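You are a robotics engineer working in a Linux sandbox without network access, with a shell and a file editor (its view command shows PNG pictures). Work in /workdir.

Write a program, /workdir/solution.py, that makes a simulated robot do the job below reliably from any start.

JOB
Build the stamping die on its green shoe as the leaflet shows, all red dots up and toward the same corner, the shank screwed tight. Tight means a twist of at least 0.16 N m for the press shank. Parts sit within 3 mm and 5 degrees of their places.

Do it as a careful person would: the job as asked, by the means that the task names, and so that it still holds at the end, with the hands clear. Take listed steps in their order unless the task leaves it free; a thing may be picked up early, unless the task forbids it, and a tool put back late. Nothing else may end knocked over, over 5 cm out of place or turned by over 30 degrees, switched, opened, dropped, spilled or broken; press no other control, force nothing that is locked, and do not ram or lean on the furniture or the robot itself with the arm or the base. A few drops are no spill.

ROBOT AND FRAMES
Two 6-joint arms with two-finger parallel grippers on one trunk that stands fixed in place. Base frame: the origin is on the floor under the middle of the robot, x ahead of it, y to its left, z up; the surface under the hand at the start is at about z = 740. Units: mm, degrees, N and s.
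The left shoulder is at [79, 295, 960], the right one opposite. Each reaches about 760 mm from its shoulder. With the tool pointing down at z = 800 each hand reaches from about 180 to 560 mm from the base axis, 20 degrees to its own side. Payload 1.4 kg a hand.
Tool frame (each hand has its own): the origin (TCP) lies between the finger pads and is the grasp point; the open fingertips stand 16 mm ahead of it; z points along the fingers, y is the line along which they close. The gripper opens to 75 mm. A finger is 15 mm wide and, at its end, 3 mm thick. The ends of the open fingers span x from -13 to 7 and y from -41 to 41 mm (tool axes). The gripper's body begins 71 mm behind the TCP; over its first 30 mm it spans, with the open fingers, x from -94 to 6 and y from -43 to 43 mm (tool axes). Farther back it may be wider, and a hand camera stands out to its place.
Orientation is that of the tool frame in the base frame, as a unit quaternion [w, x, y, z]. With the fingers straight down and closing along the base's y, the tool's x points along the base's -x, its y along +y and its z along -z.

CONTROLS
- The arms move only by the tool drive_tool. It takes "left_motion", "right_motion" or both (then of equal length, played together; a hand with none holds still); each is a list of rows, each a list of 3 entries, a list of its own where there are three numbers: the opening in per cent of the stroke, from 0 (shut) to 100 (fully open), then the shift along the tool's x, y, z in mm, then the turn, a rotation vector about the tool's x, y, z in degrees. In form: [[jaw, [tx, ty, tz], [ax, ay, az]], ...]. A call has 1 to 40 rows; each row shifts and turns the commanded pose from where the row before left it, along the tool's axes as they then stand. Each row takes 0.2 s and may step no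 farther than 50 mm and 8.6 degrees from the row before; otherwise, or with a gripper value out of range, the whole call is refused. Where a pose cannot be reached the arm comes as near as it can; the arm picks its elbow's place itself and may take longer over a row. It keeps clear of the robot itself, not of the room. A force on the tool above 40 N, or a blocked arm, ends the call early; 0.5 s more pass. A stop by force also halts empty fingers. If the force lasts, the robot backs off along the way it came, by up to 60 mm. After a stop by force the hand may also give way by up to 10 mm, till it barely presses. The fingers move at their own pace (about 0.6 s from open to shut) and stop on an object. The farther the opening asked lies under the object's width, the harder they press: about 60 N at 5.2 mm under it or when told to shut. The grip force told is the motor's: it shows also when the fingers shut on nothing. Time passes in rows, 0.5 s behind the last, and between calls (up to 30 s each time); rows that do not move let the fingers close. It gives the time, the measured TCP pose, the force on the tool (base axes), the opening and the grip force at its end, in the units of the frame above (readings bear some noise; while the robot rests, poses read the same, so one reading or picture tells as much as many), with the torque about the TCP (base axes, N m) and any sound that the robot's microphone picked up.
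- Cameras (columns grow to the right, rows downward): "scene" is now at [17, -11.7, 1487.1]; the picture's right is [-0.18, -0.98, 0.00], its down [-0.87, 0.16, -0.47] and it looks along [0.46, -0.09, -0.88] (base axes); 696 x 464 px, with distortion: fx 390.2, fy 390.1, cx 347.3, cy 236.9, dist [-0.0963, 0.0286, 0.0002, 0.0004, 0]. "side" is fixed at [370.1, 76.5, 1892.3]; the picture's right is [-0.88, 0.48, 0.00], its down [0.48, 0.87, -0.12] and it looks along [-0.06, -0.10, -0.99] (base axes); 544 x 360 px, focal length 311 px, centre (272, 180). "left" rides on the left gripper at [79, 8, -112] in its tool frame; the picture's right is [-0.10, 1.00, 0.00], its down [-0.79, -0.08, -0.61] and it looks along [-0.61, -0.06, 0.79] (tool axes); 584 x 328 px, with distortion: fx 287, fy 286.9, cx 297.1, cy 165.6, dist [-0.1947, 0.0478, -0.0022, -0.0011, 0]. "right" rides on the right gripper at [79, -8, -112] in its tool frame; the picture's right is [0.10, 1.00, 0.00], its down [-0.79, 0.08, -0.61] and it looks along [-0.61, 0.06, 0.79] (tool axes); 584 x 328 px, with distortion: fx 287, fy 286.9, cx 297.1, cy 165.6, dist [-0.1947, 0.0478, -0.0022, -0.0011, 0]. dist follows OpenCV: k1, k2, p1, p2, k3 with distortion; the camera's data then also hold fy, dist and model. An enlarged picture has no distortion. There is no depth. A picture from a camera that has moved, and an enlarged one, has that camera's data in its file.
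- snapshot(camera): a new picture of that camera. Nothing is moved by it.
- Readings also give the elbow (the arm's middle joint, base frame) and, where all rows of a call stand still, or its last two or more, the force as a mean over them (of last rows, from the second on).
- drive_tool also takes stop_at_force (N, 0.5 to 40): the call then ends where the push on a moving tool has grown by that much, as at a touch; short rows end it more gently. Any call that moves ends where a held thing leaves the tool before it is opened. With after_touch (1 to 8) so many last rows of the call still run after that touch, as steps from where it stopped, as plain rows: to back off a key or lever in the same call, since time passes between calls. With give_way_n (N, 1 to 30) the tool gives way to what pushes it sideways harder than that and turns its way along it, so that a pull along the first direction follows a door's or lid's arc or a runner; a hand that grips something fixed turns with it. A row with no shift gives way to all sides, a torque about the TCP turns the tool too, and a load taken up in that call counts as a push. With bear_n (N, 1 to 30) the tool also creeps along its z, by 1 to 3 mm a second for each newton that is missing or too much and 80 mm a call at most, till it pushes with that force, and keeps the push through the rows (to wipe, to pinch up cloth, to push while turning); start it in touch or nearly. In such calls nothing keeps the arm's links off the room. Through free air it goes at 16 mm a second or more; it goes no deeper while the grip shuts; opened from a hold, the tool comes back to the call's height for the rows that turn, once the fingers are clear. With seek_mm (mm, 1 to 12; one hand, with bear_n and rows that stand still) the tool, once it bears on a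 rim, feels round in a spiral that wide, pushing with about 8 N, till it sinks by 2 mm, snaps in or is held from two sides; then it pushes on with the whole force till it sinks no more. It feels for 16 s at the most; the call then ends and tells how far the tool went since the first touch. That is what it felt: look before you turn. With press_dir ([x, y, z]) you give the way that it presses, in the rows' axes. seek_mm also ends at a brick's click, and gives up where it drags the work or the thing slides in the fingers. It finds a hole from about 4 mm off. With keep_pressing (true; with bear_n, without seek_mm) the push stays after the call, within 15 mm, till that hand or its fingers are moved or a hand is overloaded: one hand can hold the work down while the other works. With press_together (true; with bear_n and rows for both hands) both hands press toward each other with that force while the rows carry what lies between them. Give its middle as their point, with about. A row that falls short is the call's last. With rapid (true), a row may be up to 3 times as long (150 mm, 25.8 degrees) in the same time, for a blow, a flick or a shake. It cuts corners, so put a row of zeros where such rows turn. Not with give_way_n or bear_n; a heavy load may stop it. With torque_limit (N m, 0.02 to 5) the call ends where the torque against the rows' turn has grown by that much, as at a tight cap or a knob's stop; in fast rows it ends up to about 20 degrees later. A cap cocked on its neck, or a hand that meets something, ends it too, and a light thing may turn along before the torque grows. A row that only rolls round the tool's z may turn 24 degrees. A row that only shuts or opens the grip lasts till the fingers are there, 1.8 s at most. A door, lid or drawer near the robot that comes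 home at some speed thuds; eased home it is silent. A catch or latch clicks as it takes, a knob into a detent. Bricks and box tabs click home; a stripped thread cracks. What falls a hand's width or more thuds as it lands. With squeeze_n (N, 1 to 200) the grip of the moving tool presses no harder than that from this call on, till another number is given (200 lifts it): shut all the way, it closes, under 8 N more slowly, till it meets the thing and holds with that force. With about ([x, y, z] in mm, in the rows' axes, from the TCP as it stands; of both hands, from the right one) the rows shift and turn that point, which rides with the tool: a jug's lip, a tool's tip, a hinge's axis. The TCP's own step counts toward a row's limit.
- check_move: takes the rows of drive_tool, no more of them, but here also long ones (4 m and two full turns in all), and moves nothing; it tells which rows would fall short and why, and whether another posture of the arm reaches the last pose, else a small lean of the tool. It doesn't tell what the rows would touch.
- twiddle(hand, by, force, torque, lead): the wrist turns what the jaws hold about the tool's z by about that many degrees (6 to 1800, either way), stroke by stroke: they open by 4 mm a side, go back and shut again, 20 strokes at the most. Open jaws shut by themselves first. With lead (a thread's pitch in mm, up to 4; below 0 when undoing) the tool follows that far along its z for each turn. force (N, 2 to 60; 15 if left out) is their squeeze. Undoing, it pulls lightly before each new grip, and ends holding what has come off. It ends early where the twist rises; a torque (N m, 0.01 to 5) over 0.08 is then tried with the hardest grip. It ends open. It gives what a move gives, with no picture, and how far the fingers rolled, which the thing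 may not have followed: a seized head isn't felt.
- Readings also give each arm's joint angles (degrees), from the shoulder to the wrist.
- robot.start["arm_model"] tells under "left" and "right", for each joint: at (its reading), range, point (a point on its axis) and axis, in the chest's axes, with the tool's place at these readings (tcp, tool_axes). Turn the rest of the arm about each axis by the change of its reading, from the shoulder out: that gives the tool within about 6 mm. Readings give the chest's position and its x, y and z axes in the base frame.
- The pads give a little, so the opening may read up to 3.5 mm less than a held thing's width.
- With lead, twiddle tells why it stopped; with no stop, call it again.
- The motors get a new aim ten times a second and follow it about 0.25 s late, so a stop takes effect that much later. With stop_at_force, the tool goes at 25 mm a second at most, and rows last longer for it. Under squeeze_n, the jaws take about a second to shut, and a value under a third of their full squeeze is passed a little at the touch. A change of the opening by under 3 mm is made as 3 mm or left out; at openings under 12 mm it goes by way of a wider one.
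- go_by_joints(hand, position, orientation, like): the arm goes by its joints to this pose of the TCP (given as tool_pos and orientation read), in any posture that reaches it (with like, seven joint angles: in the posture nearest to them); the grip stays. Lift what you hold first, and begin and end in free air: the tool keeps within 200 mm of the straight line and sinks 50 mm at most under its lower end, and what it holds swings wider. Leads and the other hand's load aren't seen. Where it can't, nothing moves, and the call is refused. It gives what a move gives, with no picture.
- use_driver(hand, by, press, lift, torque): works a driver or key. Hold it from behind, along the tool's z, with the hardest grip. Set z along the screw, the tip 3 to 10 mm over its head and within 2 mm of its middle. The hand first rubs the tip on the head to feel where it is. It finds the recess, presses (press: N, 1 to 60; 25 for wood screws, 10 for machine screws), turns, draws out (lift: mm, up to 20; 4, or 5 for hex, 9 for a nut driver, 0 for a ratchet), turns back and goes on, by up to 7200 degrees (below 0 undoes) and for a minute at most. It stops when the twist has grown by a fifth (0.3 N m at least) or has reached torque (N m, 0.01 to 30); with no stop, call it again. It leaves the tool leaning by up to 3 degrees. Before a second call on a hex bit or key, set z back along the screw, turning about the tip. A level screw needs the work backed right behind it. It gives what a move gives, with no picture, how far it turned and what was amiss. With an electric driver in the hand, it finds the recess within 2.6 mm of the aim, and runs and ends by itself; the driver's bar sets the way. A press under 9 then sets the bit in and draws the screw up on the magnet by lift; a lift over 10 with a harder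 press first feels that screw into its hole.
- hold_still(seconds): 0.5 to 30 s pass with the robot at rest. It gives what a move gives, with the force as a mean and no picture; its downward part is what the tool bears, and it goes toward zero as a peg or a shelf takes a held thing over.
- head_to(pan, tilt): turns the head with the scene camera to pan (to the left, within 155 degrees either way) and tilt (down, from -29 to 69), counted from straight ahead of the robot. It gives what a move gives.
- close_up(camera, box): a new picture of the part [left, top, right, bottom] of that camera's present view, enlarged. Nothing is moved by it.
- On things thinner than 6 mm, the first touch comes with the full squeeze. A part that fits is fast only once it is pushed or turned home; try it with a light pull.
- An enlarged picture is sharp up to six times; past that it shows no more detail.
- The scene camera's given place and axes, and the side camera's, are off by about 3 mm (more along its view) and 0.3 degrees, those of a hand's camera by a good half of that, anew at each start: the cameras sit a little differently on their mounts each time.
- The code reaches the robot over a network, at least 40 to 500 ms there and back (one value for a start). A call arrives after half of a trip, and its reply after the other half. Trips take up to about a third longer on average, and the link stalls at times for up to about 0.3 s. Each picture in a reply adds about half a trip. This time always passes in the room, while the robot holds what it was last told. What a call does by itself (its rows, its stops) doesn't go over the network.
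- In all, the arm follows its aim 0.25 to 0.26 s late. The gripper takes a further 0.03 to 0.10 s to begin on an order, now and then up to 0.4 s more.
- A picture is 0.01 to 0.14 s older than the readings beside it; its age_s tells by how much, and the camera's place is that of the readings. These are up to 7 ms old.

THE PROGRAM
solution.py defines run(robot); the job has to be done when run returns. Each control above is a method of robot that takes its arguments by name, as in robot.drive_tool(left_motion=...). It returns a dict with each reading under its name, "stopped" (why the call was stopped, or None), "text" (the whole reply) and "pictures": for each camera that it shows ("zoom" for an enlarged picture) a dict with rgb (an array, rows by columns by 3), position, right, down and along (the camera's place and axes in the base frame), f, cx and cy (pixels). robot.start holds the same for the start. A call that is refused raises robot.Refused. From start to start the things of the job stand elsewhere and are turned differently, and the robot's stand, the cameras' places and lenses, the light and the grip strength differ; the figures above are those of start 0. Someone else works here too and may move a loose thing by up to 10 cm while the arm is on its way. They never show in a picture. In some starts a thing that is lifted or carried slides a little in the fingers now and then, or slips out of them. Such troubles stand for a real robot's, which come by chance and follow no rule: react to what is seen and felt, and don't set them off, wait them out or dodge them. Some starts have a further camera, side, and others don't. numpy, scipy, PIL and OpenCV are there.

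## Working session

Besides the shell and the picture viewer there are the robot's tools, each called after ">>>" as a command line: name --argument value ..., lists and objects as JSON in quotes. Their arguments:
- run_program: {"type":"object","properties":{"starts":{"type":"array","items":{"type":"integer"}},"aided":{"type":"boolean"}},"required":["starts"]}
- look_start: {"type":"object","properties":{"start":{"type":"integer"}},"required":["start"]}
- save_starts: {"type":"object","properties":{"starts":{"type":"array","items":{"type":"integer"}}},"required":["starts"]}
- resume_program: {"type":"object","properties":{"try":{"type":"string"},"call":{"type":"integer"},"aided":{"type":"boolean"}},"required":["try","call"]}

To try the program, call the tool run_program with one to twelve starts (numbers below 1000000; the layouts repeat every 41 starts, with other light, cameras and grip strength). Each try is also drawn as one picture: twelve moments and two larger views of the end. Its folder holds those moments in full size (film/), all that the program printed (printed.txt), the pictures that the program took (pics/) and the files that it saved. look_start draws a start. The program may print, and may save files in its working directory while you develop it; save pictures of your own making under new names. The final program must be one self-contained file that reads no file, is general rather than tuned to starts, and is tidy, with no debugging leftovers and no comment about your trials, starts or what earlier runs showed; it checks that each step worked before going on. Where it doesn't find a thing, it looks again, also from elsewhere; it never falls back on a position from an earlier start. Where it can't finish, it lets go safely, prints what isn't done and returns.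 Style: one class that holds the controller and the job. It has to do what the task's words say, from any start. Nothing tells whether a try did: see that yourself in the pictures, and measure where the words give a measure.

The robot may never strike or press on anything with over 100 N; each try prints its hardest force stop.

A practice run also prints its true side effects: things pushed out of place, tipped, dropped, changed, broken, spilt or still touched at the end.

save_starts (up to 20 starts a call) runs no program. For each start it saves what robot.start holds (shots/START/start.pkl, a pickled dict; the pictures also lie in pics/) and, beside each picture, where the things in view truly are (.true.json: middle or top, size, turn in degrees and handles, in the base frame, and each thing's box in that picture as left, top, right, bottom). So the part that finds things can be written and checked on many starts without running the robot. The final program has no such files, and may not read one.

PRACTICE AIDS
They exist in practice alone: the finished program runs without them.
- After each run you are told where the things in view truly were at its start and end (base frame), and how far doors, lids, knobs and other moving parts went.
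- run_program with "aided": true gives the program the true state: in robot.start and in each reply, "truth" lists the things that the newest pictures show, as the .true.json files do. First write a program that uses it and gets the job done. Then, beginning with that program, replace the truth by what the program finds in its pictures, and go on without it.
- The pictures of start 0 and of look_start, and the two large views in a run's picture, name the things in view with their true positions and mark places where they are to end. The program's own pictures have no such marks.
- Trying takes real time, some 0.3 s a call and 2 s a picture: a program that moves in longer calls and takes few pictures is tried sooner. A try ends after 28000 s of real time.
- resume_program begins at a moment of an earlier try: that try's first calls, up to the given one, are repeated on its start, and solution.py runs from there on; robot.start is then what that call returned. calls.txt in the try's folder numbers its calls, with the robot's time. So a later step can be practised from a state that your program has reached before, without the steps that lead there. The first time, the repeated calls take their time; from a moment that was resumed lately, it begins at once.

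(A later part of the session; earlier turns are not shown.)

```bash
cd /workdir && sed -n 1,480p src/f_builder.py
```

```text
# ------------------------------------------------------------------------------------ job

# Kind, what it is aimed at, its seat there, and how far it goes in from the first touch.
STEPS = [
    ("insert", "shoe", (0, 0, 14), 10),
    ("guide", "shoe", (0, -29, 24), 9),
    ("guide", "shoe", (0, 29, 24), 9),
    ("pillar", "shoe", (-58, 0, 6), 18),
    ("pillar", "shoe", (58, 0, 6), 18),
    ("stripper", "shoe", (0, 0, 38), 80),
    ("spring", "shoe", (-58, 0, 46), 72),
    ("spring", "shoe", (58, 0, 46), 72),
    ("punch plate", "shoe", (0, 0, 78), 40),
    ("round punch", "punch plate", (-16, 0, -37), 49),
    ("square punch", "punch plate", (12, 0, -37), 49),
    ("top plate", "shoe", (0, 0, 90), 28),
    ("shank", "top plate", (0, 0, 11), 7),
]
IN_FINGERS = spread((0.8, 0.3, 0.8), (0.4, 1.2, 0.4))
SLIPPED = spread((3, 0.4, 3), (0.7, 5, 0.7))
IN_BLOCK = spread((1, 1, 0.1), (0.5, 0.5, 1))
# Where the hands look for what the head can't see: first along the robot's mount, then farther out.
SEARCH_POINTS = [(210, -330), (210, -100), (210, -560), (210, 180), (400, -600), (430, -350), (430, -100),
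                 (430, 200), (620, -500), (620, -250)]
GOOD_FIT = 0.55
ASIDE = 45                              # how far to the side a plate is held while the die under it is measured
PITCH = 1.5
SEATED, TIGHT = 0.15, 0.28              # the twists in N m at which the shank's run-in and its tightening end


class Setback(Exception):
    """A step didn't work out; the scene has to be looked at again."""


class DieBuilder:
    def __init__(self, robot):
        self.robot, self.reply = robot, robot.start
        self.lenses = robot.start["pictures"]
        self.arms = [Arm(name, robot.start) for name in ("right", "left")]
        self.right, self.left = self.arms
        self.things, self.missing, self.failures = [], [], []
        for kind in WAYS:
            self.missing += [Frame(np.eye(4), kind=kind) for _ in range(1 + (kind in ("guide", "pillar", "spring")))]
        named = {thing.kind: thing for thing in self.missing}
        self.shoe, self.shank, self.rest = named["shoe"], named["shank"], named["rest"]
        self.places = [Place(kind, named[host], seat, depth) for kind, host, seat, depth in STEPS]
        self.stand = Place("shank", self.rest, (0, 0, 3), 7)
        for part, x in zip(self.missing[-3:], (-75, -25, 25)):
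            part.place = Place(part.kind, named["block"], (x, 0, 6), 24)
            part.put(named["block"], part.place.T, IN_BLOCK)
        self.ground = []                     # where things have stood, so where there is table
        self.rest_home = self.rest.middle()
        self.attempt, self.unsure, self.dropped, self.straightenings = None, True, False, 0
        self.random = np.random.default_rng(0)
        self.mount = Frame(np.eye(4), kind="mount")
        self.take(robot.start)
        for arm in self.arms:
            arm.aim = arm.q
            arm.camera.T = inv(arm.forward(arm.q)) @ camera_pose(self.lenses[arm.name])

    # ---------------------------------------------------------------- moving

    def take(self, reply):
        self.reply = reply
        for arm in self.arms:
            arm.read(reply)
        return reply

    def drive(self, arm, rows, **options):
        """Plays rows of shift and turn.  Tells whether they ran to their end."""
        motion = [[arm.jaw / 0.75, list(row[:3]), list(row[3:] / DEG)] for row in rows]
        self.take(self.robot.drive_tool(**{arm.name + "_motion": motion}, **options))
        if self.reply["stopped"]:
            arm.aim = arm.q
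        if arm.held and arm.jaw == 0 and arm.gap < arm.width - 5:
            part, arm.held, self.dropped = arm.held, None, True
            self.lose(part)
            raise Setback(f"the {part.kind} slipped out of the fingers")
        if "out of reach" in self.reply["text"] and norm(self.lag(arm)) > 10:
            arm.aim = arm.q
            raise Setback("the arm can't get there")
        return not self.reply["stopped"]

    def set_jaw(self, arm, gap, **options):
        arm.jaw = float(gap)
        self.drive(arm, [np.zeros(6)], **options)

    def follow(self, arm, path, speed, **options):
        """Moves along a dense path of joint readings, easing in and out."""
        poses = arm.forward(path)
        turning = Rotation.from_matrix(poses[1:, :3, :3] @ poses[:-1, :3, :3].transpose(0, 2, 1)).magnitude()
        effort = np.max([np.linalg.norm(np.diff(poses[:, :3, 3], axis=0), axis=1) / (0.2 * speed),
                         turning / (min(7, speed / 8) * DEG), np.abs(np.diff(path, axis=0)).max(1) / (8 * DEG)], 0)
        progress = np.r_[0, np.cumsum(effort + 1e-6)]
        count = int(np.ceil(progress[-1] + min(3, 2 * progress[-1])))
        pace = np.minimum(np.minimum(np.arange(count), np.arange(count)[::-1]) + 1, 4)
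        marks = np.r_[0, np.cumsum(pace)] / pace.sum() * progress[-1]
        poses = arm.forward(np.transpose([np.interp(marks, progress, joint) for joint in path.T]))
        rows = [offset(np.eye(4), step) for step in inv(poses[:-1]) @ poses[1:]]
        arm.aim = path[-1]
        return all(self.drive(arm, rows[k:k + 40], **options) for k in range(0, count, 40))

    def lag(self, arm):
        """How far the tool is from where it was last sent."""
        return arm.tool.T[:3, 3] - arm.placed(arm.aim)[:3, 3]

    def slide(self, arm, goal, speed=60, pressing=False, **options):
        """Moves the tool on a straight line; while it is `pressing`, from where it was last told to be."""
        start = arm.aim if pressing else arm.q
        T = arm.placed(start)
        step = offset(T, goal)
        path, room = arm.solve(np.array([moved(T, s * step) for s in np.linspace(0, 1, 12)]))
        if room[-1] < -3:
            raise Setback("out of reach")
        return self.follow(arm, path, speed, **options)

    def clearance(self, arm, path, gaps, ignore=(), load=None):
        """For each set of joint readings, the free space round the hand, the forearm and the load.  The space under
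        a thing counts as filled."""
        balls = hand_balls(*gaps)
        if load is not None:
            points = apply(load.T, load.shape.edges[::3, :3])
            balls = np.vstack([balls, np.c_[points, np.abs(load.shape.edges[::3, 6])]])
        joints = apply(arm.stand(arm.errors), arm.joints_at(path + arm.errors[:6]))
        forearm = np.stack([joints[:, 2] + s * (joints[:, 1] - joints[:, 2]) for s in (0, 0.2, 0.4, 0.6)], 1)
        points = np.concatenate([apply(arm.placed(path), balls[:, :3]), forearm], 1)
        radii = np.r_[balls[:, 3], np.full(4, 50)]
        free = np.minimum(points[..., 2] - TABLE - radii, 40)
        reach = radii.max() + 40
        least, most = points.min((0, 1)) - reach, points.max((0, 1)) + reach
        for body in self.things:
            if body is load or body in ignore:
                continue
            low, high = body.extent()
            if (low < most)[:2].all() and (high > least).all():
                probes = np.maximum(points, (-np.inf, -np.inf, low[2]))
                near = (np.abs(probes - (low + high) / 2) - (high - low) / 2).max(-1) - radii < free
                free[near] = np.minimum(free[near], body.distance(probes[near]) - np.broadcast_to(radii, near.shape)[near])
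        return np.minimum(free.min(1), arm.off_body(path, balls))

    def lifted(self, arm, q, height):
        """The joint readings with the tool at this height at least, drawn in or out if it has to be."""
        T = arm.placed(q)
        if height <= T[2, 3]:
            return q
        inward = (arm.base - T[:3, 3]) * [1, 1, 0]
        shifts = [inward / norm(inward) * s + Z * (height - T[2, 3]) for s in (0, 15, -15, 30, -30, 60, -60, 100)]
        options, room = arm.solve(np.array([pose(shift) @ T for shift in shifts]))
        options = np.clip(options, *(arm.limits + [4 * DEG, -4 * DEG]).T)
        free = self.clearance(arm, options, (round(arm.gap),), load=arm.held)
        return options[np.argmax(np.minimum(room, 4) + 3 * np.minimum(free, 2))]

    def travel(self, arm, goal):
        """Goes to these joint readings over the things on the table."""
        gaps = (round(arm.gap), round(max(arm.gap, arm.jaw)))
        floor = min(arm.placed(q)[2, 3] for q in (arm.q, goal))
        best = (-np.inf,)
        for height in np.arange(floor if arm.held else max(floor, TABLE + 160), TABLE + 340, 25):
            corners = [arm.q, self.lifted(arm, arm.q, height), self.lifted(arm, goal, height), goal]
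            path = np.vstack([np.linspace(a, b, int(np.abs(b - a).max() / (1.5 * DEG)) + 2)
                              for a, b in zip(corners, corners[1:])])
            free = self.clearance(arm, path, gaps, load=arm.held)
            gone = np.r_[0, np.cumsum(np.linalg.norm(np.diff(arm.placed(path)[:, :3, 3], axis=0), axis=1))]
            near_ends = np.minimum(free[0] + 0.2 * gone, free[-1] + 0.2 * (gone[-1] - gone)) - 2
            wanted = np.minimum(35 if arm.held else 25, near_ends)
            best = max(best, ((free - wanted).min(), path, free), key=lambda option: option[0])
            if best[0] >= 0:
                break
        _, path, free = best
        if free[-1] < -3:
            raise Setback("there is no room for the hand")
        if not self.follow(arm, path, 170 if arm.held else 220, **(dict(stop_at_force=15) if free.min() < 1 else {})):
            raise Setback("stopped on the way")

    def park(self, arm):
        rest = np.array([85 * arm.side, -10, 25, 70, 0, 0]) * DEG
        if np.abs(arm.q - rest).max() > 4 * DEG:
            self.travel(arm, rest)

    # --------------------------------------------------------------- looking

    def close_up(self, name, rays, most):
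        """An enlarged picture of all that lies in these directions from a camera, as x and y over z."""
        lens = self.lenses[name]
        size = np.array(lens["rgb"].shape[1::-1])
        rays = np.clip(rays, -1.4, 1.4)
        square = np.minimum((rays ** 2).sum(1, keepdims=True), 2)
        k1, k2 = lens.get("dist", (0, 0))[:2]
        pixels = rays * (1 + k1 * square + k2 * square ** 2) * lens["f"] + [lens["cx"], lens["cy"]]
        low, high = np.clip(pixels.min(0), 0, size), np.clip(pixels.max(0), 0, size)
        half = size / 2 * np.clip(((high - low) / size).max(), 1 / most, 1)
        middle = np.clip((low + high) / 2, half, size - half)
        box = [int(v) for v in (*(middle - half), *(middle + half))]
        return self.robot.close_up(camera=name, box=box)["pictures"]["zoom"]

    def overview(self):
        """The head camera's view of the table, put together from enlarged pictures."""
        f, centre = 1000, np.array([1000, 620])
        canvas = np.zeros((1240, 2000, 3), np.uint8)
        for way in itertools.product((-0.62, 0, 0.62), (-0.38, 0, 0.38)):
            tile = self.close_up("scene", way + np.outer((-1, 1), (0.33, 0.21)), 6)
            scale = f / tile["f"]
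            warp = np.c_[scale * np.eye(2), centre - scale * np.array([tile["cx"], tile["cy"]])]
            cv2.warpAffine(tile["rgb"], warp, canvas.shape[1::-1], canvas, borderMode=cv2.BORDER_TRANSPARENT)
        picture = dict(rgb=canvas, f=f, cx=centre[0], cy=centre[1])
        return View(picture, Frame(camera_pose(tile)), [self.mount, *self.things])

    def vantage(self, arm, point, height):
        """Goes to where the hand's camera has a free view of a point from this height."""
        poses = []
        for yaw, tilt in itertools.product(np.arange(0, 360, 15) * DEG, np.arange(-30, 31, 10) * DEG):
            R = rot(Z * yaw) @ rot(Y * (np.pi + tilt))
            ray = R @ (-0.42, 0, 0.91)
            poses.append(pose(point + ray * height / ray[2] - R @ LENS, R))
        poses = np.array(poses)
        cost = self.strain(arm, poses, np.full(len(poses), 75), 0, 0, None, room=20)
        cost += 20 * ((apply(poses, LENS[None])[:, 0, 0] < 190) | (poses[:, 2, 3] < TABLE + 130))
        cost += np.abs(arm.solve(poses)[0] - arm.q).max(1) / 6
        if cost.min() < 20:
            arm.jaw = 75.0
            self.travel(arm, arm.solve(poses[np.argmin(cost)])[0])
        return cost.min() < 20

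    def hand_view(self, arm, points):
        arm.fingers.shape = hand_shape(arm.gap)
        local = apply(inv(arm.camera.world()), points)
        picture = self.close_up(arm.name, local[:, :2] / np.maximum(local[:, 2:], 1), 3)
        return View(picture, arm.camera, [arm.fingers, self.mount, *self.things])

    def find_fingers(self, arm):
        """Measures where the hand's camera sits, by the outline of the open fingers."""
        view = self.hand_view(arm, apply(arm.tool.T, list(itertools.product((-40, 8), (-50, 50), (-30, 20)))))
        view.blockers, arm.fingers.shape.solids = [], []
        start = arm.camera.T
        if view.search([arm.fingers], arm.camera) < 0.5:
            arm.camera.T = start

    def measure_hold(self, view, part):
        """Fits the held part, also where it has slid or swung in the fingers.  Tells whether it is made out."""
        def weigh():
            seen = view.visible_edges([part])
            return SimpleNamespace(T=part.T, fit=view.support(seen), count=len(seen[part]))

        def better(old, new):
            gain = min(new.fit - old.fit, (new.fit * new.count - old.fit * old.count) / max(old.count, 1))
            return new if gain > (0.15 if old.fit > GOOD_FIT else 0.07) else old

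        view.refine(view.visible_edges([part]), [part], [part.seat], (4, 3, 3))
        steady = weigh()
        part.T, part.cov = part.seat, SLIPPED
        view.search([part], part)
        best = better(steady, weigh())
        if best.fit < GOOD_FIT + 0.1:
            down = -part.parent.T[2, :3] * [1, 0, 1]
            slips = itertools.product(np.arange(0, part.shape.sizes[2] / 2, 8), np.arange(-60, 61, 15) * DEG)
            view.search_among(part, [turn(Y, swing) @ pose(slide * down) @ part.seat for slide, swing in slips])
            best = better(best, weigh())
        part.T, part.cov = best.T, IN_FINGERS if best is steady else SLIPPED
        self.note("held", best.fit)
        if best.fit < GOOD_FIT:
            part.T, part.cov = part.seat, IN_FINGERS
            return steady.fit > GOOD_FIT - 0.08
        change = offset(part.seat, part.T)
        if change @ np.linalg.solve(SLIPPED, change) > 16:
            part.seat = part.T
        # The part's size in the picture tells little of its distance, so that rests on how it was gripped.
        information = view.refine(view.visible_edges([part]), [part], [part.seat], (3,))
        ray = apply(part.T, part.shape.middle) - view.camera.T[:3, 3]
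        doubt = np.r_[ray * 0.25 / part.shape.sizes[:2].max(), 0, 0, 0]
        keep = np.linalg.inv(np.eye(6) + information @ np.outer(doubt, doubt))
        pull = np.linalg.solve(part.cov, offset(part.seat, part.T))
        part.T = moved(part.T, np.linalg.solve(keep @ information + np.linalg.inv(part.cov), keep @ pull - pull))
        part.cov, change = IN_FINGERS, offset(part.seat, part.T)
        if change @ np.linalg.solve(IN_FINGERS, change) > 16:
            part.seat = part.T
        return True

    def sees_hold(self, arm):
        return self.measure_hold(self.hand_view(arm, arm.held.corners(20)), arm.held)

    def look(self, arm, subject, focus=None, guesses=()):
        """Measures a thing with all that it stands in or on, the held part and the tool in one picture.
        Returns the view if the thing is made out, near its last pose or one of the `guesses`."""
        arm.expect()
        tool, held, anchor = arm.tool, arm.held, subject.parent or subject
        carry = np.vstack([tool.jacobian(anchor.T[None, :3, 3])[0], np.eye(6)[3:]])
        own, wide = anchor.cov, anchor.cov + carry @ tool.cov @ carry.T
        margin = 4 + 2.5 * np.sqrt(np.diag(wide)[:3].max()) + 15 * (anchor is not subject)
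        points = [(focus or subject).corners(margin)] + ([held.corners(4)] if held else [])
        view = self.hand_view(arm, np.vstack(points + [apply(anchor.T @ T, subject.shape.middle) for T in guesses]))
        if held and not self.measure_hold(view, held):
            raise Setback(f"the {held.kind} can't be made out in the fingers")
        bodies = self.riders(anchor)
        free = [tool, *bodies]
        before = [frame.T for frame in free]
        prior = [frame.T if frame.seat is None else frame.seat for frame in free]
        anchor.cov = wide
        fit = view.search(bodies, anchor)
        anchor.cov = own
        self.note("fit", fit)
        if fit > 0.45 and anchor is not subject:
            fit, expected = view.search([subject], subject, 3), subject.T
            if guesses and (other := view.search_among(subject, guesses)) > fit + 0.08:
                fit, prior[free.index(subject)] = other, subject.T
            else:
                subject.T = expected
        self.note("fit", fit)
        if fit < GOOD_FIT - 0.05:
            for frame, T in zip(free, before):
                frame.T = T
            return None
        information = view.refine(view.visible_edges(bodies), free, prior, (3, 5, 3, 3))
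        posterior = np.linalg.inv(information + block_diag(*[np.linalg.inv(frame.cov) for frame in free]))
        arm.learn(posterior[:6, :6])
        k = 6 * free.index(anchor)
        anchor.cov = posterior[k:k + 6, k:k + 6] + spread((1, 1, 0.03), (0.01, 0.01, 0.5))
        return view

    # ------------------------------------------------------------- surveying

    def find(self, kind):
        return [thing for thing in self.things if thing.kind == kind]

    def riders(self, root):
        """A thing, and then all that stands in or on it."""
        return [root] + [body for body in self.things + self.missing if body.parent is root]

    def lose(self, thing):
        if thing.place:
            thing.place.taken = False
        thing.T, thing.parent, thing.seat = thing.world(), None, None
        for body in self.riders(thing):
            self.things.remove(body)
            self.missing.append(body)

    def regain(self, thing):
        for body in self.riders(thing):
            self.missing.remove(body)
            self.things.append(body)

    def seek(self, view, doubt, wanted):
        """Looks for missing things on the table in one picture.  Returns those that it finds."""
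        found = []
        for root in sorted(wanted, key=lambda thing: list(WAYS).index(thing.kind)):
            if root.parent is not None:
                continue
            bodies, fits = self.riders(root), []
            for tilt in WAYS[root.kind]:
                if not fits or fits[0][0] < 0.72:
                    fits.append((view.locate(bodies, tilt, doubt) - 0.1 * bool(fits), root.T))
            score, root.T = max(fits, key=lambda fit: fit[0])
            self.note("seek", root.kind, score, root.middle())
            if score > 0.54:
                root.cov, root.place = ON_TABLE, None
                self.regain(root)
                view.blockers += bodies
                found.append(root)
        return found

    def survey(self):
        """Sees that each thing is still where it was, and finds those that aren't."""
        for arm in self.arms:
            self.park(arm)
        view = self.overview()
        for root in [thing for thing in self.things if thing.parent is None]:
            bodies, before, root.cov = self.riders(root), root.T, 2 * ON_TABLE
            guests = [Frame(part.place.T, root, kind=part.kind) for part in self.missing
                      if part.place and part.place.parent is root]
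            if view.share_in_sight(bodies) > 0.7 and all(view.confirm(bodies + more, 4) < 0.5 for more in ([], guests)):
                root.T = before
                self.lose(root)
        view.blockers = [self.mount, *self.things]
        self.seek(view, 0, [thing for thing in self.missing if not thing.place])
        for part in [thing for thing in self.things if thing.parent and not thing.built_in]:
            if view.support(view.visible_edges([part])) < 0.35:
                self.lose(part)
        for part in [thing for thing in self.missing if thing.place and thing.place.parent in self.things]:
            self.wake(self.right)
            if self.vantage(self.right, part.place.world()[:3, 3] + Z * part.shape.sizes[2] / 2, 230):
                self.regain(part)
                self.settle(self.right, part, np.arange(3, part.place.depth + 5, 3))
        view.blockers = [self.mount, *self.things]
        self.seek(view, 0, self.missing)
        for point in SEARCH_POINTS:
            arm = self.left if point[1] > 0 else self.right
            if any(thing.kind != "leaflet" for thing in self.missing):
                self.wake(arm)
                self.search_round(arm, np.array([*point, TABLE]))
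        self.ground += [thing.corners()[:, :2] for thing in self.things if thing.kind != "leaflet"]

    def search_round(self, arm, point):
        if not self.vantage(arm, point, 320):
            return
        view = self.hand_view(arm, point + np.array([(-150, 0, 0), (150, 0, 0), (0, -150, 0), (0, 150, 0)]))
        for thing in self.seek(view, spread((2, 2, 6), (1.5, 1.5, 0)), self.missing):
            thing.cov = spread((10, 10, 0.2), (0.05, 0.05, 4))
            if not self.look(arm, thing):
                self.lose(thing)

    def wake(self, arm):
        """Makes room for an arm.  Before its first work, it learns its errors by looking at two large things."""
        for other in self.arms:
            if other is not arm:
                self.park(other)
        large = [thing for thing in self.things if thing.parent is None and 150 < thing.shape.sizes[0] < 250]
        for thing in sorted(large, key=lambda thing: norm(thing.middle() - arm.base - 300 * X)):
            if arm.looks < 2 and self.vantage(arm, thing.middle(), 280):
                self.look(arm, thing)

    # -------------------------------------------------------------- planning

    def strain(self, arm, poses, widths, lift, margin, part, careful=True, room=0.6):
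        """What it costs to have the tool at each pose and `lift` above it; infinite where it can't be."""
        cost = np.full(len(poses), np.inf)
        tilt = np.arccos(np.clip(-poses[:, 2, 2], -1, 1)) / DEG
        index = np.flatnonzero((tilt < 70) & (np.abs(poses[:, 2, 1]) < 0.4))
        if len(index):
            q, spare = arm.solve(poses[index])
            above, left = arm.solve(raised(poses[index], lift))
            spare = np.minimum(spare, left)
            index, q, above, spare = (column[spare > 2] for column in (index, q, above, spare))
            over_mount = np.clip((190 - apply(poses[index], LENS[None])[:, 0, 0]) / 40, 0, 1)
            cost[index] = (tilt[index] / 40) ** 2 + 3 * np.maximum(1 - spare / 14, 0) ** 2 + over_mount
            for T in self.failures:
                cost[index] += 2 * np.exp(-(((poses[index] - T) / [0.4, 0.4, 0.4, 25]) ** 2).sum((1, 2)))
            for width in set(widths[index]) if careful else ():
                same = widths[index] == width
                gaps = (width, opening(width, margin))
                off_body = np.minimum(*(arm.off_body(path[same], hand_balls(*gaps)) for path in (q, above)))
                free = np.minimum(self.clearance(arm, q[same], gaps, [part]), np.maximum(off_body / 2, off_body - 10) - 1.5)
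                cost[index[same]] += np.where(free > room, 2 * np.maximum(1 - free / 3, 0) ** 2, np.inf)
        return cost

    def grip_costs(self, arm, part, T, lift, margin, careful=True, among=None):
        """For each grip on the part at pose T: its least cost, and the part's like pose that has it."""
        holds, widths = grips(part.kind)[:2]
        alike = T @ np.array(HOLDS[part.kind][1])
        index = np.arange(len(holds)) if among is None else np.flatnonzero(among)
        poses = (alike[None] @ holds[index, None]).reshape(-1, 4, 4)
        costs = np.full((len(holds), len(alike)), np.inf)
        costs[index] = self.strain(arm, poses, np.repeat(widths[index], len(alike)), lift, margin, part,
                                   careful).reshape(-1, len(alike))
        return costs.min(1), alike[costs.argmin(1)]

    def blindness(self, arm, place, T, grip, width):
        """The cost of how little the hand's camera would see of a place, with its part at T in this grip."""
        T = T @ pose(ASIDE * place.covered * Y)
        bodies, lens = self.riders(place.root()), self.lenses[arm.name]
        fingers = Frame(T @ grip)
        fingers.shape = hand_shape(width)
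        blank = dict(lens, rgb=np.ones_like(lens["rgb"]), f=0.93 * lens["f"])
        view = View(blank, Frame(fingers.T @ arm.camera.T), [fingers, Frame(T, kind=place.kind)])
        seen = sum(map(len, view.visible_edges(bodies).values()))
        return 6 * max(0, 1 - seen / min(70, len(bodies[0].shape.edges) / 4)) ** 2

    def plan(self, arm, part, start, goal, place=None):
        """The cheapest way to bring a part from one pose to another, on the table or in a place, in one grip."""
        holds, widths, costs, unseen = grips(part.kind)
        lift = 15 + place.depth if place else 15
        picking, starts = self.grip_costs(arm, part, start, 50, 5)
        placing, goals = self.grip_costs(arm, part, goal, lift, 3, among=np.isfinite(picking))
        total = costs + picking + placing + (10 * unseen if place else 0)
        unchecked = np.full(len(total), place is not None)
        while unchecked[k := np.argmin(total)] and np.isfinite(total[k]):
            total[k] += self.blindness(arm, place, raised(goals[k], lift - 6), holds[k], widths[k])
            unchecked[k] = False
        return SimpleNamespace(cost=total[k], arm=arm, part=part, grip=holds[k], width=widths[k],
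                               start=starts[k], goal=goals[k])

    def standing_room(self, part, poses):
        """For each pose of a part, how far it would be from other things and from the rim of the known table."""
        points = apply(poses, part.shape.edges[::2, :3])
        rim = ConvexHull(np.vstack(self.ground)).equations
        free = np.minimum(25 - (points[..., :2] @ rim[:, :2].T + rim[:, 2]).max((1, 2)), 30)
        for body in self.things:
            low, high = body.extent()
            near = (free > 0) & (points.min(1) < high + 30).all(1) & (points.max(1) > low - 30).all(1)
            if body is not part and near.any():
                free[near] = np.minimum(free[near], body.distance(points[near]).min(1))
```

```bash
cd /workdir && sed -n 481,770p src/f_builder.py
```

```text
        return free

    def free_spots(self, part, count=300):
        """Poses on the table, clear of all other things, in which the part could be set down."""
        ways = [part.shape.resting(tilt) for tilt in WAYS[part.kind]]
        ways = [T for T in ways if -0.3 < T[2, 2] - part.world()[2, 2] < 1.3] or ways[:1]
        draws = self.random.uniform((220, -600, 0), (560, 200, 2 * np.pi), (3000, 3))
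        poses = np.array([pose((x, y, 0), rot(Z * yaw)) @ ways[k % len(ways)] for k, (x, y, yaw) in enumerate(draws)])
        return poses[self.standing_room(part, poses) > 15][:count]

    def plan_relay(self, part, place):
        """The cheapest move to a free spot from which the right hand can take the part on to its place."""
        costs, unseen = grips(part.kind)[2:]
        spots, goal = self.free_spots(part), place.world()

        def rough(arm, known):
            among = known <= min(np.sort(known)[min(len(known) - 1, 70)], 99)
            return np.array([(known + self.grip_costs(arm, part, T, 50, 5, False, among)[0]).min() for T in spots])

        onward = rough(self.right, costs + 10 * unseen + self.grip_costs(self.right, part, goal, place.depth + 15, 3)[0])
        stuck = 25 - 5 * spots[:, 2, 2]
        options = []
        for arm in self.arms:
            total = rough(arm, costs + self.grip_costs(arm, part, part.world(), 50, 5)[0]) + np.minimum(onward, stuck)
            total += np.linalg.norm(spots[:, :3, 3] - part.world()[:3, 3], axis=1) / 1000 + 0.5 * (arm is self.left)
            options += [(cost, arm, T) for cost, T in zip(total, spots) if np.isfinite(cost)]
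        best = None
        for k, (estimate, arm, T) in enumerate(sorted(options, key=lambda option: option[0])[:25]):
            if best and best.cost < estimate + 0.5 + 0.2 * k:
                break
            plan = self.plan(arm, part, part.world(), T)
            plan.cost += min(self.plan(self.right, part, T, goal, place).cost, 25 - 5 * T[2, 2])
            best = min(best or plan, plan, key=lambda option: option.cost)
        return best

    def plan_drag(self, part):
        """The cheapest short drag over the table to where a part can be gripped properly, if there is one."""
        T, costs = part.world(), grips(part.kind)[2]
        ways = np.repeat([rot(Z * k * 30 * DEG) @ X for k in range(12)], 3, 0) * np.tile([40, 75, 110], 12)[:, None]
        sweeps = np.array([pose(s * way) @ T for way in ways for s in np.linspace(0.2, 1, 5)])
        ways = ways[self.standing_room(part, sweeps).reshape(len(ways), -1).min(1) > 8]
        onward = [min((costs + self.grip_costs(arm, part, pose(way) @ T, 50, 5)[0]).min() for arm in self.arms)
                  + norm(way) / 100 for way in ways]
        poses, awkward = rough_grips(part)
        widths, options = np.full(len(poses), 75), []
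        for arm in self.arms:
            picking = awkward + self.strain(arm, poses, widths, 50, 0, None, room=1.5)
            index = np.argsort(picking)[:60]
            for k in np.argsort(onward)[:8]:
                total = onward[k] + picking[index] + sum(self.strain(arm, pose(s * ways[k]) @ poses[index], widths[index],
                                                                     50, 0, part) for s in (0.33, 0.67, 1)) / 3
                options.append(SimpleNamespace(cost=total.min(), arm=arm, part=part, width=75.0, start=T, way=ways[k],
                                               grip=inv(T) @ poses[index[np.argmin(total)]]))
        return min(options, key=lambda option: option.cost, default=None)

    # -------------------------------------------------------------- handling

    def grip_pose(self, plan, height=0):
        return raised(plan.part.world() @ plan.grip, height)

    def feel_to(self, plan, height):
        if not self.slide(plan.arm, self.grip_pose(plan, height), stop_at_force=15) or norm(self.lag(plan.arm)) > 9:
            raise Setback(f"the hand met something at the {plan.part.kind}")

    def sight(self, arm, part):
        """Looks at a part that is about to be taken, and sees that its dot is where it should be."""
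        view = self.look(arm, part)
        if not view or view.lacks_dot(part):
            self.lose(part.parent if part.parent and not self.look(arm, part.parent) else part)
            raise Setback(f"the {part.kind} isn't where it was")

    def reach_for(self, plan):
        """Brings the open fingers down round a part."""
        arm, part = plan.arm, plan.part
        alike = inv(part.world()) @ plan.start
        part.T, part.seat = part.T @ alike, None if part.seat is None else part.seat @ alike
        self.attempt = self.grip_pose(plan)
        rim = part.extent()[1][2] - apply(self.attempt, hand_balls(plan.width)[:6, :3])[:, 2].min()
        arm.expect()
        hover = self.attempt[2, 3] + rim + 15 + 2.5 * np.sqrt(arm.tool.cov[2, 2])
        arm.jaw = 75.0
        self.travel(arm, self.lifted(arm, arm.solve(self.attempt)[0], hover))
        self.sight(arm, part)
        arm.jaw = opening(plan.width, 6)
        for _ in range(3):
            self.feel_to(plan, rim + 6)
            self.sight(arm, part)
            if norm(offset(arm.tool.T, self.grip_pose(plan))[:2]) < 2:
                break
        self.feel_to(plan, 0)

    def grasp(self, plan):
        """Centres the fingers on the part between them and shuts them."""
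        arm, part = plan.arm, plan.part
        for _ in range(3):
            if not self.look(arm, part) or norm(offset(arm.tool.T, self.grip_pose(plan)) * [0.7, 0.7, 1, 30, 30, 30]) < 1.2:
                break
            self.slide(arm, self.grip_pose(plan))
        arm.width = plan.width - 1
        self.set_jaw(arm, 0)
        if abs(arm.gap - arm.width) > 3:
            raise Setback(f"the fingers missed the {part.kind}")
        miss = offset(inv(plan.grip), inv(arm.tool.T) @ part.world()) * [1, 0, 1, 0, 1, 0]
        arm.origin, arm.pickup = copy.copy(part), arm.tool.T
        if part.place:
            part.place.taken = False
        part.put(arm.tool, moved(inv(plan.grip), miss), IN_FINGERS)
        arm.held = part

    def pick(self, plan):
        self.wake(plan.arm)
        self.reach_for(plan)
        self.grasp(plan)

    def drag(self, plan):
        """Takes a part in a light grip, as it happens to lie, and draws it over the table."""
        arm, part = plan.arm, plan.part
        self.wake(arm)
        self.reach_for(plan)
        self.set_jaw(arm, 0, squeeze_n=20)
        arm.width = arm.gap
        self.slide(arm, pose(plan.way + 2 * Z) @ arm.tool.T, stop_at_force=25)
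        self.set_jaw(arm, 75, squeeze_n=200)
        part.T, part.cov = pose(plan.way) @ part.T, 4 * ON_TABLE
        self.slide(arm, raised(arm.tool.T, 35))
        self.sight(arm, part)

    def lift(self, arm):
        """Lifts the gripped part, and puts it back at once if it doesn't come along as it should."""
        part, gripped = arm.held, arm.held.T
        self.slide(arm, raised(arm.tool.T, 40))
        if not self.sees_hold(arm) or np.abs(apply(inv(gripped) @ part.T, part.shape.edges[:, :3])
                                             - part.shape.edges[:, :3]).max() > 7:
            self.lay_back(arm)
            raise Setback(f"the {part.kind} slid in the fingers")

    def carry(self, arm, goal):
        """Takes the held part to a pose, and sees how it sits in the fingers before it comes down to it."""
        part = arm.held
        T = goal @ inv(part.T)
        self.travel(arm, self.lifted(arm, arm.solve(T)[0], T[2, 3] + part.shape.sizes[2] / 4))
        if not self.sees_hold(arm) or arm.solve(goal @ inv(part.T))[1] < 0:
            raise Setback(f"the {part.kind} has moved in the fingers")
        self.travel(arm, arm.solve(goal @ inv(part.T))[0])

    def let_go(self, arm):
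        """Opens the fingers and draws them up off the part."""
        part, arm.held = arm.held, None
        part.T, part.parent, part.seat, part.cov = part.world(), None, None, ON_TABLE
        self.set_jaw(arm, opening(arm.width, 4))
        self.slide(arm, raised(arm.tool.T, 35))

    def lower(self, arm, reach):
        """Goes down by this much at most, till what is held stands on something."""
        floor = arm.tool.T[2, 3] - reach
        for _ in range(4):
            if self.slide(arm, raised(arm.tool.T, floor - arm.tool.T[2, 3]), stop_at_force=6):
                return
            height = arm.tool.T[2, 3]
            self.slide(arm, raised(arm.tool.T, -3.5))
            if arm.tool.T[2, 3] > height - 1.7:
                return

    def set_down(self, arm, goal):
        part = arm.held
        self.carry(arm, raised(goal, 16))
        self.lower(arm, 36)
        self.let_go(arm)
        part.T, part.place = pose((*part.T[:2, 3], goal[2, 3]), goal[:3, :3]), None
        self.sight(arm, part)

    def lay_back(self, arm):
        """From over the spot where it was taken, lowers the held part by feel and lets it go."""
        part, origin = arm.held, arm.origin
        self.lower(arm, arm.tool.T[2, 3] - arm.pickup[2, 3] + 4)
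        self.let_go(arm)
        part.T, part.place = origin.T, origin.place
        if origin.parent:
            part.put(origin.parent, origin.T, IN_BLOCK)

    def put_back(self, arm):
        """Frees the hand: a part that is half in stays there, any other goes back to where it came from."""
        part, home = arm.held, arm.origin.place
        if part.place and norm(part.place.error(part)[:3]) < part.place.depth - 1:
            self.let_go(arm)
            self.lose(part)
        elif home and home.parent in self.things and self.sees_hold(arm):
            arm.origin.place = None
            home.T = nearest_like(part.kind, home.T, arm.origin.T)
            self.approach(arm, home)
            self.enter(arm, home)
            self.push_home(arm, home)
        else:
            self.travel(arm, arm.solve(raised(arm.pickup, 50))[0])
            self.lay_back(arm)

    def wiggle(self, arm, pivot, shift, tilt):
        """Circles the held part in a widening spiral, by shifting it and by tilting it about the pivot."""
        start = arm.placed(arm.aim)
        poses = []
        for k, size in enumerate(np.r_[np.linspace(0, 1, 30), 0.6, 0.3, 0]):
            way = size * np.array([np.cos(k * 0.9), np.sin(k * 0.9), 0])
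            poses.append(pose(shift * way) @ turn(way * tilt + Z * size * np.sin(k * 0.55), DEG, pivot) @ start)
        poses = arm.forward(arm.solve(np.array(poses))[0])
        self.drive(arm, [offset(np.eye(4), step) for step in inv(poses[:-1]) @ poses[1:]])

    def misfit(self, arm, place):
        """Looks at the held part and at its place, unless that is covered.  Returns the shift and the turn from
        the place to the part."""
        if not (self.sees_hold(arm) if place.covered else self.look(arm, place.parent, place) or self.look(arm, place.root())):
            raise Setback(f"the {place.kind} can't be made out over its seat")
        self.note("error", place.error(arm.held))
        return place.error(arm.held)

    def over(self, arm, place, height):
        """The pose of the tool that has the held part this high over its place."""
        return raised(place.world(), height) @ inv(arm.held.T)

    def aside(self, arm, place):
        """The shift that takes the held part off a covered place, to the side with more room."""
        shifts = np.outer((-1, 1), place.world()[:3, 1]) * ASIDE * place.covered
        q, room = arm.solve(np.array([pose(1.3 * shift) @ self.over(arm, place, place.depth + 10) for shift in shifts]))
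        return shifts[np.argmax(np.minimum(room, self.clearance(arm, q, (round(arm.gap),), load=arm.held)))]

    def sight_place(self, arm, place):
        if not self.look(arm, place.root()):
            raise Setback(f"the {place.root().kind} isn't where it was")

    def approach(self, arm, place):
        """Carries the held part over its place."""
        self.attempt = self.over(arm, place, 0)
        self.carry(arm, pose(1.3 * self.aside(arm, place)) @ raised(place.world(), place.depth + 15))
        self.sight_place(arm, place)
        arm.held.place = place

    def line_up(self, arm, place):
        """Brings the held part close over its place.  A covered place is measured on the way in from the side."""
        if place.covered:
            shift = self.aside(arm, place)
            for share in (1.3, 1):
                self.slide(arm, pose(share * shift) @ self.over(arm, place, place.depth + 10))
            self.sight_place(arm, place)
            self.slide(arm, self.over(arm, place, place.depth + 8))
        for _ in range(4):
            self.slide(arm, self.over(arm, place, place.depth + 3))
            error = self.misfit(arm, place)
            if norm(error[:2]) < 1.0 and norm(error[3:]) < 1.0 * DEG:
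                return

    def back_out(self, arm, place):
        self.slide(arm, self.over(arm, place, place.depth + 4 + 6 * place.covered), 30, pressing=True)

    def dips_in(self, arm, place, pressing):
        """Lowers the held part a little way into its place, and tells whether all of its foot has gone in."""
        self.slide(arm, self.over(arm, place, place.depth - 5), 20, pressing)
        self.misfit(arm, place)
        return place.foot_height(arm.held) < place.depth - 1.7

    def enter(self, arm, place):
        """Lines the held part up over its place and feels it in."""
        for _ in range(6):
            self.line_up(arm, place)
            if self.dips_in(arm, place, False):
                return
            self.wiggle(arm, place.world()[:3, 3], 2.2, 0)
            if self.dips_in(arm, place, True):
                return
            self.back_out(arm, place)
        raise Setback(f"the {place.kind} doesn't go in")

    def push_home(self, arm, place):
        """Takes the held part down to its seat, lets it go and sees that it stays there."""
        part, last, stalls = arm.held, np.inf, 0
        while True:
            self.slide(arm, self.over(arm, place, -3), 40, pressing=True, stop_at_force=9)
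            height = self.misfit(arm, place)[2]
            if height < 2.5:
                break
            stalls += height > last - 1.5
            if stalls > 3:
                raise Setback(f"the {part.kind} doesn't go down")
            if place.foot_height(part) > place.depth - 2:
                self.back_out(arm, place)
                self.enter(arm, place)
            elif height > last - 1.5:
                self.slide(arm, self.over(arm, place, height - 2), 20, pressing=True)
                self.wiggle(arm, place.world()[:3, 3] + Z * (place.depth - 5), 0.5, 2)
            last = min(last, height)
        self.let_go(arm)
        if not self.settle(arm, part):
```

```bash
cd /workdir && sed -n 771,1030p src/f_builder.py; cat devb.py
```

```text
            raise Setback(f"the {part.kind} isn't down in its place")

    def settle(self, arm, part, heights=()):
        """Looks for a part in the place where it was let go, or at these heights over it.  Tells whether it is down."""
        place, root = part.place, part.place.root()
        part.put(root, inv(root.T) @ place.world(), spread((0.6, 0.6, 1.1), (1.5, 1.5, 1)))
        if not self.look(arm, part, place, [raised(part.T, height) for height in heights]):
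            self.lose(part)
            return False
        self.note("error", place.error(part))
        play = 0.5 + part.T[2, 3] / 100
        part.cov = spread((play, play, 0.3), (0.3, 0.3, play))
        place.taken = place.error(part)[2] < 3
        part.built_in = place.taken and root is self.shoe
        if not place.taken:
            part.seat = part.T
        return place.taken

    def bring(self, place):
        """Takes a loose part to its place, or to a spot on the table from which it can be taken there.
        Tells whether the place is filled."""
        if place.taken:
            return True
        goal, arm = place.world(), self.right
        loose = [part for part in self.find(place.kind) if not part.built_in]
        if not loose or place.parent not in self.things:
            raise Setback(f"the {place.parent.kind if loose else place.kind} can't be found")
        half_in = [part for part in loose if part.place is place and norm(place.error(part)[:2]) < 5]
        plan = min((self.plan(arm, part, part.world(), goal, place) for part in half_in or loose),
                   key=lambda plan: plan.cost)
        relay = self.plan_relay(plan.part, place) if plan.cost > 3 and not half_in else None
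        least = min(plan.cost, relay.cost + 1.5 if relay else np.inf)
        drag = self.plan_drag(plan.part) if least > 7 and plan.part.parent is None else None
        self.note("plan", place.kind, plan.cost, relay and (relay.cost, relay.arm.name, relay.goal[:3, 3]), drag and (drag.cost, drag.arm.name, drag.way))
        if drag and drag.cost + 4 < least and not 20 < least < 40:
            self.drag(drag)
            return False
        if least < plan.cost:
            self.pick(relay)
            self.lift(relay.arm)
            self.set_down(relay.arm, relay.goal)
            return False
        if not np.isfinite(plan.cost):
            raise Setback(f"the {place.kind} can't be reached")
        if half_in:
            plan.goal = nearest_like(place.kind, goal, plan.start)
        place.T = inv(place.parent.world()) @ plan.goal
        self.pick(plan)
        if not half_in:
            self.lift(arm)
            self.approach(arm, place)
            self.enter(arm, place)
        self.push_home(arm, place)
        return True

    # -------------------------------------------------------------- screwing

    def plan_stroke(self, place, started):
        """The grip for a long and easy clockwise stroke on the shank in its place, and where the stroke begins."""
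        arm, shank = self.right, self.shank
        holds, widths, costs, unseen = grips("shank")
        alike = raised(place.world(), 3) @ np.array(ANY_TURN)
        poses = (alike[None] @ holds[:, None]).reshape(-1, 4, 4)
        strain = self.strain(arm, poses, np.full(len(poses), widths[0]), 20, 6, shank).reshape(len(holds), -1)
        picking, starts = self.grip_costs(arm, shank, shank.world(), 50, 5)
        options = []
        for count in range(2, 13):
            worst = np.max([np.roll(strain, k, 1) for k in range(count + 1)], 0)
            total = worst + (costs + (0 if started else picking + 10 * unseen))[:, None] + 14 / count
            k, first = np.unravel_index(np.argmin(total), total.shape)
            start = nearest_like("shank", shank.world(), alike[first]) if started else starts[k]
            options.append(SimpleNamespace(cost=total[k, first], arm=arm, part=shank, grip=holds[k], width=widths[k],
                                           start=start, goal=raised(alike[first], -3), sweep=count * 15 * DEG))
        return min(options, key=lambda option: option.cost)

    def swing(self, arm, place, angle, sink=0, speed=100, pressing=False, **options):
        """Turns the tool about the upright axis of a place.  Tells whether nothing stopped it."""
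        T, axis = arm.placed(arm.aim if pressing else arm.q), place.world()[:3, 3]
        poses = [raised(turn(Z, s * angle, axis) @ T, -s * sink) for s in np.linspace(0, 1, 40)]
        return self.follow(arm, arm.solve(np.array(poses))[0], speed, **options)

    def swing_back(self, arm, place):
        """Takes the tool back to where the strokes begin."""
        self.swing(arm, place, (np.pi / 2 - place.error(self.shank)[5]) % (2 * np.pi) - np.pi / 2)

    def catch_thread(self, arm, place, sweep):
        """Presses the held shank into the mouth of its hole and turns it, till a light pull shows that it holds."""
        for attempt in range(4):
            self.line_up(arm, place)
            self.slide(arm, self.over(arm, place, place.depth - 4), 20)
            if attempt or self.misfit(arm, place)[2] > place.depth:
                self.wiggle(arm, place.world()[:3, 3], 1.5 + attempt, 0)
            self.swing(arm, place, -sweep, 0.5, pressing=True, torque_limit=TIGHT)
            self.slide(arm, raised(arm.tool.T, 4), 20, pressing=True)
            if self.misfit(arm, place)[2] < place.depth + 0.8:
                self.slide(arm, raised(arm.placed(arm.aim), -4), 20, pressing=True)
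                self.misfit(arm, place)
                return
            self.slide(arm, raised(arm.tool.T, 4))
            self.swing_back(arm, place)
        raise Setback("the shank's thread doesn't catch")

    def regrip(self, plan, place):
        """Opens the fingers round the shank, goes back to where the strokes begin and grips it again."""
        arm, shank, root = plan.arm, self.shank, place.root()
        height, arm.held = place.error(shank)[2], None
        shank.put(root, inv(root.T) @ shank.world(), spread((0.7, 0.7, 0.7), (1, 1, 1)))
        self.set_jaw(arm, opening(plan.width, 6))
        self.swing_back(arm, place)
        shank.put(root, inv(root.T) @ raised(place.world(), height), shank.cov)
        self.sight(arm, shank)
        self.grasp(plan)

    def run_in(self, plan, place):
        """Turns the shank down stroke by stroke till its collar meets the plate, and then tightens it slowly."""
        arm, turned = plan.arm, 0
        for _ in range(int(place.depth / PITCH * 2 * np.pi / plan.sweep) + 8):
            self.regrip(plan, place)
            ran = self.swing(arm, place, -plan.sweep, 1.5 + plan.sweep / 4, torque_limit=SEATED)
            error = self.misfit(arm, place)
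            turned += abs(error[5])
            if not ran:
                self.regrip(plan, place)
                ran = self.swing(arm, place, -min(plan.sweep, 40 * DEG), 1, 12, torque_limit=TIGHT)
                twist = self.reply[arm.name + "_wrist_torque"][2]
                if (not ran or twist > TIGHT + 0.1) and self.misfit(arm, place)[2] < 1.5:
                    return
            if error[2] > place.depth - 1.5 and turned > 4 * np.pi:
                break
        raise Setback("the shank doesn't go down")

    def screw_in(self, place):
        """Stands the shank in its rest, or from there screws it into the top plate.  Tells whether it is tight."""
        arm, shank = self.right, self.shank
        started = shank.place is place and shank in self.things
        if not started and not self.stand.taken:
            self.bring(self.stand)
            return False
        plan = self.plan_stroke(place, started)
        self.note("plan stroke", plan.cost, plan.sweep / DEG, np.degrees(np.arccos(-(plan.goal @ plan.grip)[2, 2])))
        if not np.isfinite(plan.cost):
            raise Setback("the shank can't be turned")
        place.T = inv(place.parent.world()) @ plan.goal
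        self.pick(plan)
        if not started:
            self.lift(arm)
            self.approach(arm, place)
            self.catch_thread(arm, place, plan.sweep)
        self.run_in(plan, place)
        self.let_go(arm)
        return self.settle(arm, shank)

    def straighten(self, place):
        """Sets the top plate square over the shoe, since the tightening leans the pillars.  Tells whether it was."""
        def is_square(error, limit):
            return norm(error[:2]) < limit and abs(error[5]) < limit * DEG

        arm, plate = self.right, self.shank.place.parent
        if plate not in self.things:
            raise Setback("the top plate can't be found")
        self.vantage(arm, plate.middle(), 200)
        self.sight(arm, plate)
        self.note("error", place.error(plate))
        if is_square(place.error(plate), 1.2 + 0.3 * self.straightenings):
            return True
        self.straightenings += 1
        plan = self.plan(arm, plate, plate.world(), place.world(), place)
        if not np.isfinite(plan.cost):
            raise Setback("the top plate can't be reached")
        place.T = inv(self.shoe.T) @ nearest_like(plate.kind, place.world(), plan.start)
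        self.pick(plan)
        for _ in range(4):
            self.slide(arm, self.over(arm, place, place.error(plate)[2] - 0.5), 20)
            if is_square(self.misfit(arm, place), 0.6):
                break
        self.let_go(arm)
        self.settle(arm, plate)
        return False

    def return_rest(self, place):
        """Puts the shank's rest back if a falling part has knocked it away.  Tells whether it is where it belongs."""
        way = (self.rest_home - self.rest.middle()) * [1, 1, 0]
        if norm(way) < 25:
            return True
        plan = self.plan(self.right, self.rest, self.rest.T, pose(way) @ self.rest.T)
        if self.rest not in self.things or not np.isfinite(plan.cost):
            raise Setback("the rest can't be put back")
        self.pick(plan)
        self.lift(plan.arm)
        self.set_down(plan.arm, pose(way) @ plan.start)
        return False

    # ------------------------------------------------------------- the whole

    def free_hands(self):
        for arm in self.arms:
            if arm.held:
                self.put_back(arm)
            elif arm.jaw == 0:
                self.set_jaw(arm, opening(arm.width, 4))

    def recover(self):
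        """Frees the hands and looks at everything anew.  Where someone else has moved the rest, there it belongs."""
        self.free_hands()
        before = self.rest.middle()
        self.survey()
        if not self.dropped:
            self.rest_home += self.rest.middle() - before
        self.unsure = self.dropped = False

    def persist(self, work, place):
        """Works at a place till that is done, with a fresh look round after each setback.  Tells whether it is."""
        for _ in range(16):
            try:
                if self.unsure:
                    self.recover()
                if work(place):
                    return True
            except (Setback, self.robot.Refused) as trouble:
                print(f"Setback: {trouble}.")
                self.note("SETBACK", trouble)
                self.failures += [] if self.attempt is None else [self.attempt]
                self.attempt, self.unsure = None, True
        return False

    def withdraw(self):
        """Lets go of what is still held and takes both hands clear of the work."""
        for _ in range(3):
            try:
                self.free_hands()
                for arm in self.arms:
                    self.park(arm)
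                return
            except (Setback, self.robot.Refused) as trouble:
                print(f"Setback: {trouble}.")

    def build(self):
        for arm in self.arms:
            self.find_fingers(arm)
        self.take(self.robot.head_to(pan=-8, tilt=55))
        *stack, top, shank = self.places
        steps = [(f"set in the {place.kind}", self.bring, place) for place in (*stack, top)]
        steps += [("screw the shank tight", self.screw_in, shank), ("square up the stack", self.straighten, top),
                  ("put the shank's rest back", self.return_rest, self.stand)]
        while steps and self.persist(*steps[0][1:]):
            steps.pop(0)
        self.withdraw()
        print("Not done: " + ", ".join(step[0] for step in steps) + "." if steps else "The die is built.")

    def note(self, *what):
        pass


def camera_pose(picture):
    axes = np.transpose([picture["right"], picture["down"], picture["along"]])
    return pose(picture["position"], Rotation.from_matrix(axes).as_matrix())


def run(robot):
    DieBuilder(robot).build()
import sys,time,traceback
sys.path.insert(0,'/workdir')
import sol
from sol import *
import pickle
np.set_printoptions(precision=2,suppress=True,linewidth=170)
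KIND={'die shoe':'shoe','die insert':'insert','strip guide':'guide','guide pillar':'pillar','stripper plate':'stripper','die spring':'spring','punch plate':'punch plate','round punch':'round punch','square punch':'square punch','top plate':'top plate','press shank':'shank','shank rest':'rest','tool block':'block','leaflet':'leaflet'}
def true_pose(t):
    R=rot(Z*t['yaw']*DEG)
    if t['name']=='press shank' and t['tilt']>45: return pose(t['centre'],R@rot(X*-t['tilt']*DEG))@pose((0,0,-23.5))
    return pose([*t['centre'][:2],t['foot_top_z'][0]],R)
def draw(view,bodies,scale=1.5):
    im=cv2.resize(view.rgb,None,fx=scale,fy=scale,interpolation=cv2.INTER_CUBIC)
    seen=view.visible_edges(bodies)
    if sum(map(len,seen.values())):
      for p in view.samples(seen,[])[0]: cv2.circle(im,tuple(np.round((p*scale+(scale-1)/2)*16).astype(int)),12,(0,255,0),-1,cv2.LINE_AA,4)
    return im
def f6(e): return '['+' '.join(f'{v:.2f}' for v in e[:3])+' | '+' '.join(f'{v/DEG:.2f}' for v in e[3:])+']'
class Proxy:
    def __init__(s,robot,n=0): s.r=robot; s.calls=n; s.start=robot.start; s.Refused=robot.Refused
    def __getattr__(s,k):
        f=getattr(s.r,k)
        def g(**kw): s.calls+=1; return f(**kw)
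        return g
def restore(s,path):
    s.__dict__.update(pickle.load(open('/workdir/runs/'+path,'rb')))
    for t in s.things+s.missing+s.places: t.shape=SHAPES[t.kind]
class Dev(DieBuilder):
    def __init__(s,robot,resume=None):
        if resume: restore(s,resume); s.robot=Proxy(robot,s.calls)
        else: s.n=0; super().__init__(Proxy(robot))
        s.log=open('log.txt','w'); s.t0=time.time(); s.fits=[]
    def state(s): return {k:v for k,v in s.__dict__.items() if k not in('robot','log','view','find_fingers')}
    def mark(s,name):
        s.calls=s.robot.calls; pickle.dump(s.state(),open(f'state{s.calls}.pkl','wb')); s.note('MARK',name,s.calls)
    def note(s,*w):
        if w[0]=='fit': return s.fits.append(w[1])
        if w[0]=='held': s.held=w[1]; return
        print(f"{s.reply['t']:6.1f}",*[f6(x) if isinstance(x,np.ndarray) and x.shape==(6,) else f'{x:.2f}' if isinstance(x,float) else x for x in w],file=s.log,flush=True)
    def drive(s,arm,rows,**o):
        aim=arm.aim; h=arm.name
        try: return super().drive(arm,rows,**o)
        finally:
            r=s.reply
            s.note('   .',h[0],len(rows),'miss',offset(arm.placed(aim),arm.tool.T),'F',r[h+'_wrist_force'],'Tz',r[h+'_wrist_torque'][2],'gap',r[h+'_finger_gap'],r[h+'_gripper_force'],r['stopped'] or '',*(l for l in r['text'].split('\n') if 'sound' in l or 'hear' in l or 'out of reach' in l))
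    def hand_view(s,arm,points):
        s.view=super().hand_view(arm,points); s.n+=1; v=s.view
        pickle.dump((s.things,s.arms,arm,points,cv2.imencode('.png',v.rgb)[1],dict(f=v.f,cx=v.centre[0],cy=v.centre[1])),open(f'look{s.n:03d}.pkl','wb'))
        return v
    def measure_hold(s,view,part):
        H=part.T; r=super().measure_hold(view,part); s.note('  hold',s.n,part.kind,s.held,offset(H,part.T))
        cv2.imwrite(f'look{s.n:03d}.jpg',draw(view,[part])[...,::-1]); return r
    def look(s,arm,subject,*a):
        anchor=subject.parent or subject; s.fits=[]
        T0=arm.tool.T; A0=anchor.T
        ok=super().look(arm,subject,*a)
        s.note('  look',s.n,subject.kind,np.array(s.fits+[s.view.agreement([subject])]),'f',round(s.view.f),'rel',offset(inv(A0)@T0,inv(anchor.T)@arm.tool.T),'' if ok else 'FAILED')
        cv2.imwrite(f'look{s.n:03d}.jpg',draw(s.view,[b for b in s.things if b.rides_on(anchor) or b is arm.held])[...,::-1])
        return ok
    def overview(s):
        v=super().overview(); cv2.imwrite(f'over{s.robot.calls}.png',v.rgb[...,::-1]); return v
    def bring(s,place):
        if not place.taken: s.mark(place.kind)
        return super().bring(place)
    def free_hands(s):
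        s.mark('recover'); return super().free_hands()
    def plan_stroke(s,*a):
        s.mark('stroke'); return super().plan_stroke(*a)
    def straighten(s,*a):
        s.mark('straighten'); return super().straighten(*a)
    def go_on(s):
        s.find_fingers=lambda arm:0; s.__dict__.setdefault('straightenings',0)
        if not hasattr(s,'rest'): s.rest=s.stand.parent; s.rest_home=s.rest.middle(); s.dropped=False
        for p in s.places+[s.stand]+[t.place for t in s.things+s.missing if t.place]: p.covered=p.shape.sizes[0]>100
        s.build()
```

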